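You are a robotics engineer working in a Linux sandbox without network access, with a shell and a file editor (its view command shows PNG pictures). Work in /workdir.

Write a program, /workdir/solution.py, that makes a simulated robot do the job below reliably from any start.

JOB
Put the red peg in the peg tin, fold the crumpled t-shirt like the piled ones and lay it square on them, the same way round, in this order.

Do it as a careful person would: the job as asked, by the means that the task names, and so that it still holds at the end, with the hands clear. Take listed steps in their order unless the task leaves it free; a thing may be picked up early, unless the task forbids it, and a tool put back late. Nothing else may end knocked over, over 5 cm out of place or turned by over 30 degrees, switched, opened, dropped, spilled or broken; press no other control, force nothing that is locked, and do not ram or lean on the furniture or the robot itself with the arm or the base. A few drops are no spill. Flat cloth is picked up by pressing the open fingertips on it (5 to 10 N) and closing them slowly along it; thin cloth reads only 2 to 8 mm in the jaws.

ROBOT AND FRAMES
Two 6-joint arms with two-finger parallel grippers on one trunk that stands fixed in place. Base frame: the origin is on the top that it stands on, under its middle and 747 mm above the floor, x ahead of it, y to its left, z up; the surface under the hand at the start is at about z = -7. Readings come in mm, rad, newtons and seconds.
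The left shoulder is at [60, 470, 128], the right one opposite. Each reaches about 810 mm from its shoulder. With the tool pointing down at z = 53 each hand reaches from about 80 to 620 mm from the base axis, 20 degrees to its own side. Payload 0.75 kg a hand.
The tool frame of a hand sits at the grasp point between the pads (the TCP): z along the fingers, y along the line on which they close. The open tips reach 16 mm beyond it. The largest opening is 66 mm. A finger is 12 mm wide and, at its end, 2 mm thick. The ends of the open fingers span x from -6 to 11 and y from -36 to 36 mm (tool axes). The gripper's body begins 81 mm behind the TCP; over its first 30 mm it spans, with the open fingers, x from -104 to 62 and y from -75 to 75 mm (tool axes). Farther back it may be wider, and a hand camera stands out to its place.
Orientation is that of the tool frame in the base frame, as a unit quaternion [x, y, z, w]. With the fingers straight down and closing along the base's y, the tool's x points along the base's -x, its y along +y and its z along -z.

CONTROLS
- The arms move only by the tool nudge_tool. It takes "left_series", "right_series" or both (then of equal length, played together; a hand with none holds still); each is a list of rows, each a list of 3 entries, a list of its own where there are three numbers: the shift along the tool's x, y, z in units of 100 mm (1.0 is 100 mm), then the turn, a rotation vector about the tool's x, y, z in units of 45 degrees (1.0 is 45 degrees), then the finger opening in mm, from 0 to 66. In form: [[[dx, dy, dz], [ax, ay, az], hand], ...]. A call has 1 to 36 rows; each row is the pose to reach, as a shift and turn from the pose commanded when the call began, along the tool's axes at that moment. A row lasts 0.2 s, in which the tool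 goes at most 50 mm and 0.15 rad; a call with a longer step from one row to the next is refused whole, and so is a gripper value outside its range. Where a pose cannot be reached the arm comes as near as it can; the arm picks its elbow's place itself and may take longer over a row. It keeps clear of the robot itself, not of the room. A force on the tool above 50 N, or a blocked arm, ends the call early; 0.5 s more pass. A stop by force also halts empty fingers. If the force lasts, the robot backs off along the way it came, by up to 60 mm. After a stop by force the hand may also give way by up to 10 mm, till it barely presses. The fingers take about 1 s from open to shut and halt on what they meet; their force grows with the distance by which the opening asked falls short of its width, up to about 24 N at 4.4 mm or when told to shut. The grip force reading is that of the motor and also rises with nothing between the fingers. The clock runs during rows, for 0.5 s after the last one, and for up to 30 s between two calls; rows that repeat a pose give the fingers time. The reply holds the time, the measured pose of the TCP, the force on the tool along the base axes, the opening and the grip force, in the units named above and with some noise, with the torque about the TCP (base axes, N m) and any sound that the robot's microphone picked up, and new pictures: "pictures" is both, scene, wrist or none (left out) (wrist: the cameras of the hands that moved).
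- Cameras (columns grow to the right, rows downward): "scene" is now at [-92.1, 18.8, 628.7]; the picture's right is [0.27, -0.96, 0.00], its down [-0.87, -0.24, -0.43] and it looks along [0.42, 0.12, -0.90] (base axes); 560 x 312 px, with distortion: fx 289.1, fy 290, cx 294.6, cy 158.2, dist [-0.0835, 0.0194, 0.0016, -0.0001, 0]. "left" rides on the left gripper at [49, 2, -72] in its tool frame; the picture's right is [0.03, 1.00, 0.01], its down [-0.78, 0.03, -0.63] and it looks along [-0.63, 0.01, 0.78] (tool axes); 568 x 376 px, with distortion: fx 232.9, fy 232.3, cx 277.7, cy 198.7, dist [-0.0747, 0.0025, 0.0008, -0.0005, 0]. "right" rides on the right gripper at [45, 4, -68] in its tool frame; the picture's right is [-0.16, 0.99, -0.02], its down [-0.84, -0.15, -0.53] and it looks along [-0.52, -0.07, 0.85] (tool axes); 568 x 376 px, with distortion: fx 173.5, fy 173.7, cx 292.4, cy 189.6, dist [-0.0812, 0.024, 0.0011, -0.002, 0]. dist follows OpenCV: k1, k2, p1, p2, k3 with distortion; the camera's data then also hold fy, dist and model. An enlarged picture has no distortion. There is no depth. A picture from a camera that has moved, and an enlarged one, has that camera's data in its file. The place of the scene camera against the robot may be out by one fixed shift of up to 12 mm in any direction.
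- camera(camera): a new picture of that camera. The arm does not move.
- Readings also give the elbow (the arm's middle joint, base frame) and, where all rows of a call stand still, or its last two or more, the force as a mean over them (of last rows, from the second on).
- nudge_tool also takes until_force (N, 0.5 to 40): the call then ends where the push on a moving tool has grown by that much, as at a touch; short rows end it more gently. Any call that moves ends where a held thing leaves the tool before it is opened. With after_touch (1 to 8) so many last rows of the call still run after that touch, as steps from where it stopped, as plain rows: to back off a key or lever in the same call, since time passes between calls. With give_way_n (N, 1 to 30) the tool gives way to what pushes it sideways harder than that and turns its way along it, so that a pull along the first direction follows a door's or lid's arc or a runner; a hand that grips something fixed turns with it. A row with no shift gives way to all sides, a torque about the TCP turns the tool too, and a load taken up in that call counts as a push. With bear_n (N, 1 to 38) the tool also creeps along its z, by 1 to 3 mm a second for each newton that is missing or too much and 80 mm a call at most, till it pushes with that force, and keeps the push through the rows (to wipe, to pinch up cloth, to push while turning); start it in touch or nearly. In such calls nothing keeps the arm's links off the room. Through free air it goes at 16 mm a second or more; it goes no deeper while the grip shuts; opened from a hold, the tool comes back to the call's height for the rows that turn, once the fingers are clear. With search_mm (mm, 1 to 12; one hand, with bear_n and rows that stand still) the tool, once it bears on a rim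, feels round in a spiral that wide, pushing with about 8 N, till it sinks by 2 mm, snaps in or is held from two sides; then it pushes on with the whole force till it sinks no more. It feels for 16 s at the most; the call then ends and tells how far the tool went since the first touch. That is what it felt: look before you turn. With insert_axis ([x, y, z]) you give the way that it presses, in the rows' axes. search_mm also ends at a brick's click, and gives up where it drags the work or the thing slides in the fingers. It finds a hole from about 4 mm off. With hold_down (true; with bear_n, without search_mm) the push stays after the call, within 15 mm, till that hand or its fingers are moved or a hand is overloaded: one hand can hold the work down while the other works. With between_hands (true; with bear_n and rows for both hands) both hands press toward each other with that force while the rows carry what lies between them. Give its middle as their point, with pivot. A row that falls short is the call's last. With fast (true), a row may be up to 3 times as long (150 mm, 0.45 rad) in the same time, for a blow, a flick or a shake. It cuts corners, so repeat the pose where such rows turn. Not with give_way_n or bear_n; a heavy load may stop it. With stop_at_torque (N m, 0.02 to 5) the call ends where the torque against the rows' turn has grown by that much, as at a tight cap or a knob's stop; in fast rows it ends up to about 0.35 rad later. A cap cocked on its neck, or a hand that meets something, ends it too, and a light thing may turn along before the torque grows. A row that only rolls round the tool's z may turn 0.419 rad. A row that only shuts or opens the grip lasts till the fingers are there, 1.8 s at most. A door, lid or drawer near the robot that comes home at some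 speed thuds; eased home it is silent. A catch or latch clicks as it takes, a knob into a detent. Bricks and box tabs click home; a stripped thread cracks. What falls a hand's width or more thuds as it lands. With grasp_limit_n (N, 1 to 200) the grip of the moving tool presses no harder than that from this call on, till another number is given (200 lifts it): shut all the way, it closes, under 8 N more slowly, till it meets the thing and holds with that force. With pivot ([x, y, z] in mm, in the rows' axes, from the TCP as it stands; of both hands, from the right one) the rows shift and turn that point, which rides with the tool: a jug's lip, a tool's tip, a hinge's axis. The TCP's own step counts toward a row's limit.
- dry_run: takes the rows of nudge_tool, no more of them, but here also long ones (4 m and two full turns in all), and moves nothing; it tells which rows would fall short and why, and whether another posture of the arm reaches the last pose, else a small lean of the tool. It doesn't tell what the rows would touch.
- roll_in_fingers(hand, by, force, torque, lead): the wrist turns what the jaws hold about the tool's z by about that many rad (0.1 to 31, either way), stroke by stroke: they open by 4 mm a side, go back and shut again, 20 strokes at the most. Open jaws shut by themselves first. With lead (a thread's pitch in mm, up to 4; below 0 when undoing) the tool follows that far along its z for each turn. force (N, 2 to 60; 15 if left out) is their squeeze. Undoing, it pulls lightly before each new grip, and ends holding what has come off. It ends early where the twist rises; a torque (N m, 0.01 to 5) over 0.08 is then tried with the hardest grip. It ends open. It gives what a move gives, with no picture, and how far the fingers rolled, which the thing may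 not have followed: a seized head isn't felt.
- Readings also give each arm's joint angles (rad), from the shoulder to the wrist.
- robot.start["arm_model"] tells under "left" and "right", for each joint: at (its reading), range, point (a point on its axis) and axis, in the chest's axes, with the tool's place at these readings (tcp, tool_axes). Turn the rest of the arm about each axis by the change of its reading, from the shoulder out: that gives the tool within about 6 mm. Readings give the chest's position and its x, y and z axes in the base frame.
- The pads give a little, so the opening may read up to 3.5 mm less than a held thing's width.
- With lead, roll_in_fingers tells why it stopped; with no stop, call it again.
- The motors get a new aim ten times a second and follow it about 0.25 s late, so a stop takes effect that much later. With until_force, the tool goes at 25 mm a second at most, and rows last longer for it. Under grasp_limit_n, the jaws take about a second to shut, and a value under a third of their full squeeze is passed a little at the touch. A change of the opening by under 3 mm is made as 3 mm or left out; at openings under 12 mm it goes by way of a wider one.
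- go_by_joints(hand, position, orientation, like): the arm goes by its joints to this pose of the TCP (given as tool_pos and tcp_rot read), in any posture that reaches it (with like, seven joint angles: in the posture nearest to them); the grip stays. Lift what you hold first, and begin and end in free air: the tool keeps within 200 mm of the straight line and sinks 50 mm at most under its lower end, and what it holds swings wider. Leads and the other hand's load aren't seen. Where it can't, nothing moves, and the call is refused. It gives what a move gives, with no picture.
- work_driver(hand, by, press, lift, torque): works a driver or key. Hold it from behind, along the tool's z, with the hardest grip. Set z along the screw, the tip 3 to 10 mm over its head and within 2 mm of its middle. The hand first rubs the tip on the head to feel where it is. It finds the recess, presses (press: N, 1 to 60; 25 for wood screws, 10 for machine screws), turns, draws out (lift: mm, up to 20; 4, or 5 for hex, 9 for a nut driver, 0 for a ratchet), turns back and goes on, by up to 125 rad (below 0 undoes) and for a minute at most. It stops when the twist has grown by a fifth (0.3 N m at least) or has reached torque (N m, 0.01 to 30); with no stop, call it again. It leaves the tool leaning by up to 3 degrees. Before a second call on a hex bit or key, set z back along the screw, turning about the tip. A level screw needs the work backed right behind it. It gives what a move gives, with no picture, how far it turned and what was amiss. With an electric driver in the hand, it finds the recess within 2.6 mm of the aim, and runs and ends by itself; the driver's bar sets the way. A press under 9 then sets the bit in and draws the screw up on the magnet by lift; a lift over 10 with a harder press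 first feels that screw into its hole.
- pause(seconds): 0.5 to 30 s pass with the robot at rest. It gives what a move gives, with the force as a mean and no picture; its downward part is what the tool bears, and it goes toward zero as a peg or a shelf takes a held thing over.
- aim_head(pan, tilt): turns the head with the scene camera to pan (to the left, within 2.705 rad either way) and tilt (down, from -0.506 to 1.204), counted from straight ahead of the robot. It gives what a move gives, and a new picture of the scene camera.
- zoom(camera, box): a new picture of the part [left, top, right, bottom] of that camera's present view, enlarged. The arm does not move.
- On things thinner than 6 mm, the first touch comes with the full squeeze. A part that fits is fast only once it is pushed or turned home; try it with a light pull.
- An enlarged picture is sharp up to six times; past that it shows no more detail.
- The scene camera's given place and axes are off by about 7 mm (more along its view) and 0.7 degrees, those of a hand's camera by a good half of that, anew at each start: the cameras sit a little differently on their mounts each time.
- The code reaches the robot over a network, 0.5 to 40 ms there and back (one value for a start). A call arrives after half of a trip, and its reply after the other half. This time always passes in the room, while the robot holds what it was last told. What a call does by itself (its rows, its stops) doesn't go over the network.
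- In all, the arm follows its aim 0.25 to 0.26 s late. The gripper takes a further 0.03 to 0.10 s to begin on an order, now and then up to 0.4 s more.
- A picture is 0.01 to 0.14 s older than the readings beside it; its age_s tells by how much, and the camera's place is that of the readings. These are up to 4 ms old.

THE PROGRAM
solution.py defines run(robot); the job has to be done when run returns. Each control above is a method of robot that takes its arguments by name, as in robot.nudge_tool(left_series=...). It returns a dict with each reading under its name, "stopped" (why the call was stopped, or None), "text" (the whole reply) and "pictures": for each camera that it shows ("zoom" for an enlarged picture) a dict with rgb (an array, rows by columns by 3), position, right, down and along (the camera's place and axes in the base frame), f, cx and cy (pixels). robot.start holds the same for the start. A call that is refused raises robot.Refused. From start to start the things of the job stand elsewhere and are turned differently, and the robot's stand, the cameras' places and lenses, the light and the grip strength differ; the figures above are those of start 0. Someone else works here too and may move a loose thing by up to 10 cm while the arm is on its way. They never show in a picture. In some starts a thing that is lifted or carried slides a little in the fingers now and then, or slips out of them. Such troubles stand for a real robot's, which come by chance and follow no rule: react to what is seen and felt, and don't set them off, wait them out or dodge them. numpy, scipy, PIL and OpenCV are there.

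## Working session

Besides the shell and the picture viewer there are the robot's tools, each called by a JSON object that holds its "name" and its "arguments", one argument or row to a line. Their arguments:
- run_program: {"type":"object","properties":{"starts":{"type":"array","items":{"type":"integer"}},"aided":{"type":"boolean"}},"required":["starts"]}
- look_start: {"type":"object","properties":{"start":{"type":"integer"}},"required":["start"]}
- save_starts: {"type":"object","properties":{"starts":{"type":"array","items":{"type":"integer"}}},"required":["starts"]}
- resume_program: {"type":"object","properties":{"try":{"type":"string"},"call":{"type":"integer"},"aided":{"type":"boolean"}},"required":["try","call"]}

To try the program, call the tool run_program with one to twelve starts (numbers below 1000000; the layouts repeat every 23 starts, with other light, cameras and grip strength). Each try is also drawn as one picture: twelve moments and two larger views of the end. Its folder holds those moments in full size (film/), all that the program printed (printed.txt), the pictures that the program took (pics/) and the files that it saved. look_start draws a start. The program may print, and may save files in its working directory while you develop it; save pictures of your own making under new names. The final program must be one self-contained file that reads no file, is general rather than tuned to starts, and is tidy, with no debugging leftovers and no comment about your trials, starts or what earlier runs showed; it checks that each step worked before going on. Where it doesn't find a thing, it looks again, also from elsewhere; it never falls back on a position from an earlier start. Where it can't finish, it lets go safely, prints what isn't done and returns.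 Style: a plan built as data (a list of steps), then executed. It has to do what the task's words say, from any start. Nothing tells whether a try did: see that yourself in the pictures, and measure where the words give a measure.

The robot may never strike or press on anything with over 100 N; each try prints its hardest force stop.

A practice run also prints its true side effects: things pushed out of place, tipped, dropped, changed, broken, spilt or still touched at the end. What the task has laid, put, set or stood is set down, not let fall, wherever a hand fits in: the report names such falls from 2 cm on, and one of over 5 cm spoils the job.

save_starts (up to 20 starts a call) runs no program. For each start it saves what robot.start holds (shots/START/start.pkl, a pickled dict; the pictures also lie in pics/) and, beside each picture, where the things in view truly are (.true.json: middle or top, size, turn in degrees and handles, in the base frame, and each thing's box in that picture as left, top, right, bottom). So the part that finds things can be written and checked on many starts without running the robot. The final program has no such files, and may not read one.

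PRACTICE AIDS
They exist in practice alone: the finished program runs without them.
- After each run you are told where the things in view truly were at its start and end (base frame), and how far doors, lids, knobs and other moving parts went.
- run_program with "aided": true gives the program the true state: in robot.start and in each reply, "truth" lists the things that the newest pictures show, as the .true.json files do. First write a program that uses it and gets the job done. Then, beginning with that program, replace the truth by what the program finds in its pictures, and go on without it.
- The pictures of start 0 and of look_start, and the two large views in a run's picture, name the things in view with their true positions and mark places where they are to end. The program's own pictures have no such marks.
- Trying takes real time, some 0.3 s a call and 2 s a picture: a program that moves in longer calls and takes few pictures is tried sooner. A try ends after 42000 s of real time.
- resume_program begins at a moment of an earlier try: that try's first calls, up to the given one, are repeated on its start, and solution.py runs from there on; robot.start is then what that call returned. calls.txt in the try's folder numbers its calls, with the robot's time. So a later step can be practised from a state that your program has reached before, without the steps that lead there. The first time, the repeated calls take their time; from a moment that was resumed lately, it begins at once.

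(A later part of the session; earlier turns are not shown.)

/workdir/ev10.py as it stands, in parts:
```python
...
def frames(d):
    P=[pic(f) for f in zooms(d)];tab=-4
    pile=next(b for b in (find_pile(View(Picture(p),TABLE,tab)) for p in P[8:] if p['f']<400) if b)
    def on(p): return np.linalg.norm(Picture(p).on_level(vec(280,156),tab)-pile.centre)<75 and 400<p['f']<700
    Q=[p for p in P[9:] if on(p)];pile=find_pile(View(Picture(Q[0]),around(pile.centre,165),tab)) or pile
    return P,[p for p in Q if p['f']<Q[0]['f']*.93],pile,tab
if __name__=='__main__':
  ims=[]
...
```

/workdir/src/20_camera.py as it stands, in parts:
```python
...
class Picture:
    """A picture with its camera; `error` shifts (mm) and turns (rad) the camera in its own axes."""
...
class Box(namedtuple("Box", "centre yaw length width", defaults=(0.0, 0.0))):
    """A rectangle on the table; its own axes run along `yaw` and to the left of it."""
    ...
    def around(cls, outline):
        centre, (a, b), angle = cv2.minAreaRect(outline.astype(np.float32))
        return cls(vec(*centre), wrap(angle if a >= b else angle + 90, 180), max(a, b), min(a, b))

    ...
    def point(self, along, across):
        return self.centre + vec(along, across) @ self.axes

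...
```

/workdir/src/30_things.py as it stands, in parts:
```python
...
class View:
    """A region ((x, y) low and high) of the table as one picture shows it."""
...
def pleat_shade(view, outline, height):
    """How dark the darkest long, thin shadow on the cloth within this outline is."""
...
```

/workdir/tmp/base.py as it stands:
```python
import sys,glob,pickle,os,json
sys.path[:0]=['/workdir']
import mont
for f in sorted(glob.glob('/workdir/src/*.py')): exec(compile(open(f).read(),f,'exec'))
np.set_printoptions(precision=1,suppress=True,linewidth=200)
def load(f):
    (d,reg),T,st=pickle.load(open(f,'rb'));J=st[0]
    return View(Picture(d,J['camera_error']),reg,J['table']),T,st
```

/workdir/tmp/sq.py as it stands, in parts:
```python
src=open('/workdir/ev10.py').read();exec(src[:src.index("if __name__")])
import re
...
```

View /workdir/tmp/v.png

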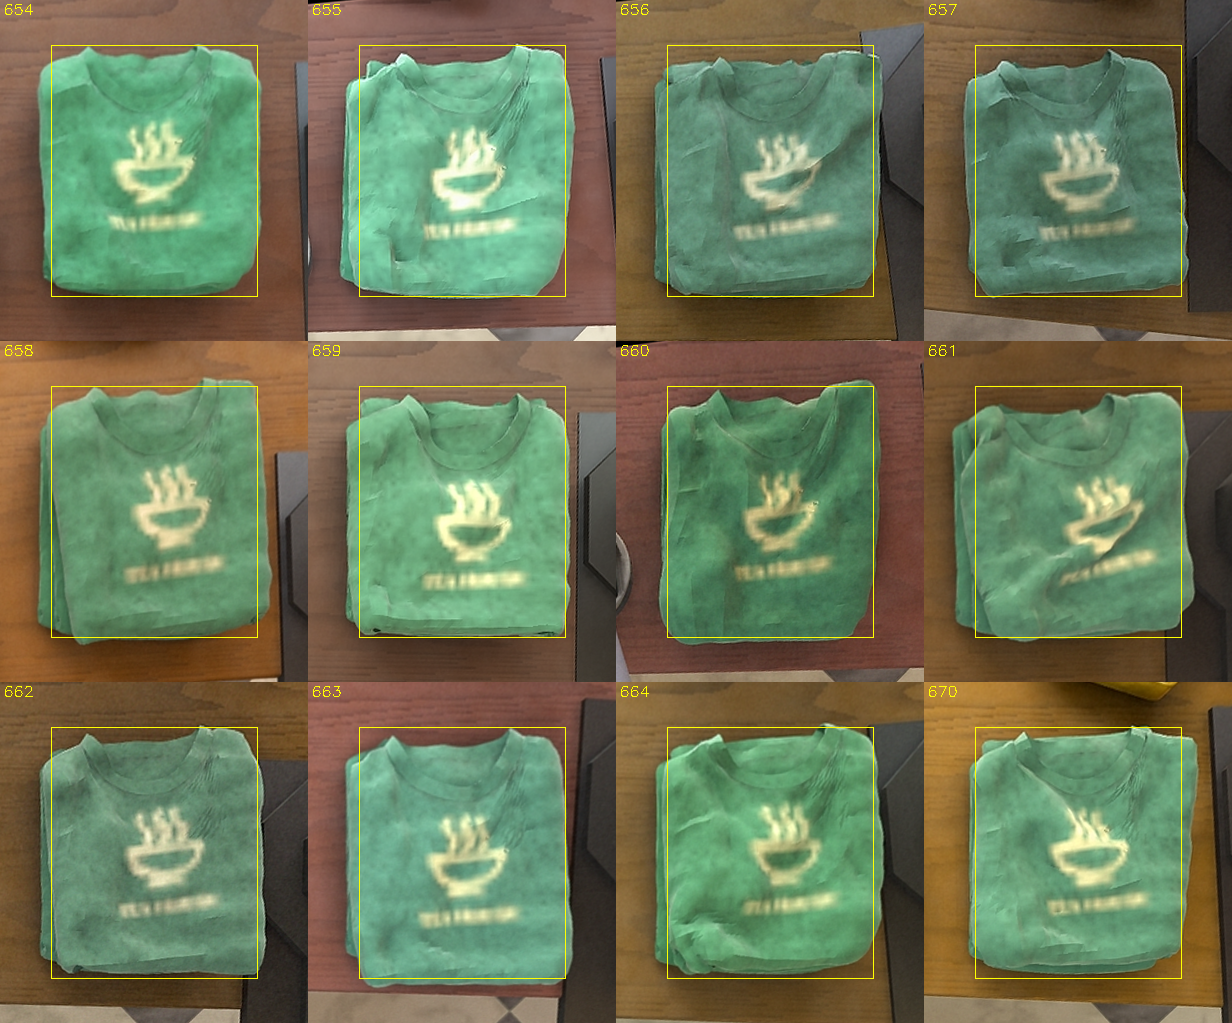

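```bash
cd /workdir && cat > tmp/close.py <<'E'
import sys;sys.path.insert(0,'/workdir')
src=open('/workdir/ev10.py').read().split("if __name__")[0];exec(src)
ims=[]
for d in sorted(glob.glob('runs/073*')):
    P,Q,pile,tab=frames(d);p=Q[-1]
    v=View(Picture(p),around(pile.centre,190),tab)
    print(d[5:],'pleat %.2f'%pleat_shade(v,Box(pile.point(-15,0),pile.yaw,190,190).outline,63))
    if d[-3:] in('656','661'):
        im=p['rgb'][:,130:430,::-1];im=cv2.resize(im,None,fx=2.4,fy=2.4,interpolation=cv2.INTER_CUBIC);cv2.putText(im,d[-3:],(3,18),0,.7,(0,255,255),2);ims.append(im)
cv2.imwrite('tmp/v073_close.png',np.hstack(ims))
E
python3 tmp/close.py; grep -il -e thud -e 'left the' runs/073*/calls.txt runs/072*/calls.txt; head -5 runs/073_start664/calls.txt | cut -c1-200
```

```text
073_start654 pleat 0.14
073_start655 pleat 0.15
073_start656 pleat 0.20
073_start657 pleat 0.16
073_start658 pleat 0.12
073_start659 pleat 0.14
073_start660 pleat 0.14
073_start661 pleat 0.24
073_start662 pleat 0.11
073_start663 pleat 0.11
073_start664 pleat 0.18
073_start670 pleat 0.16
1 1.2 s aim_head
2 2.7 s nudge_tool
3 6.5 s nudge_tool
4 8.6 s nudge_tool
5 8.7 s zoom
```

View /workdir/tmp/v073_close.png

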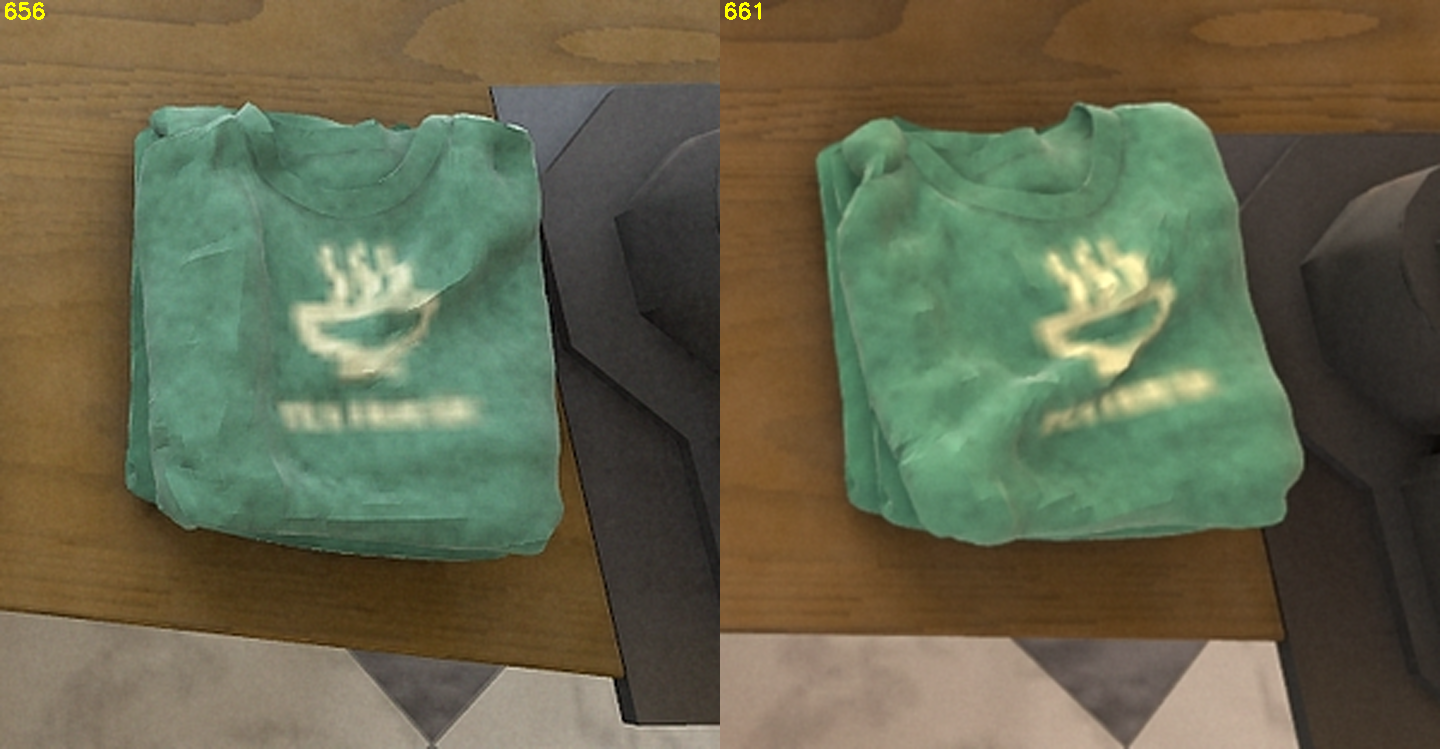

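View /workdir/runs/073_start664/film.png

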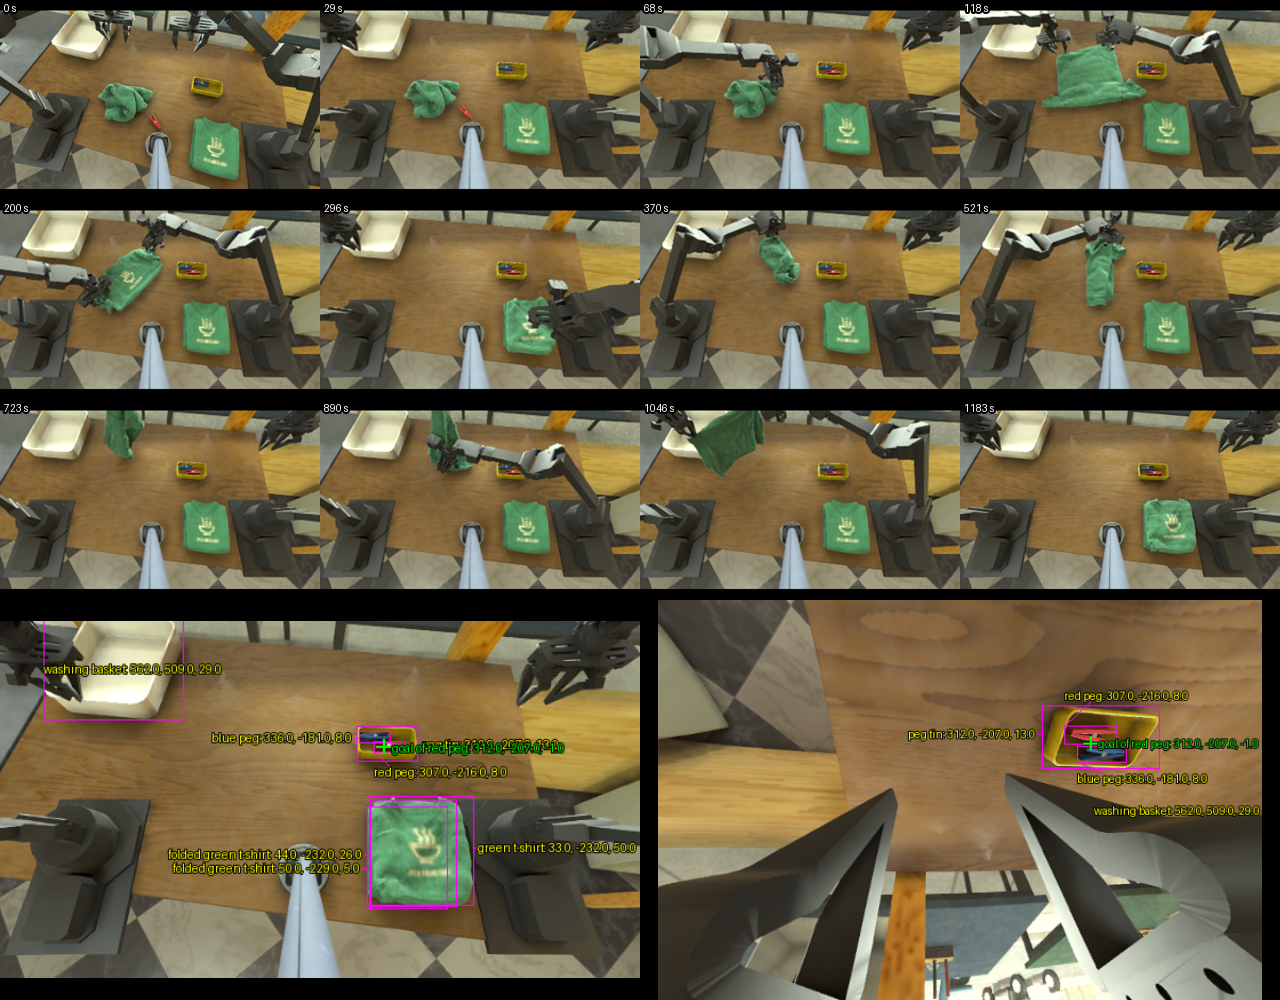

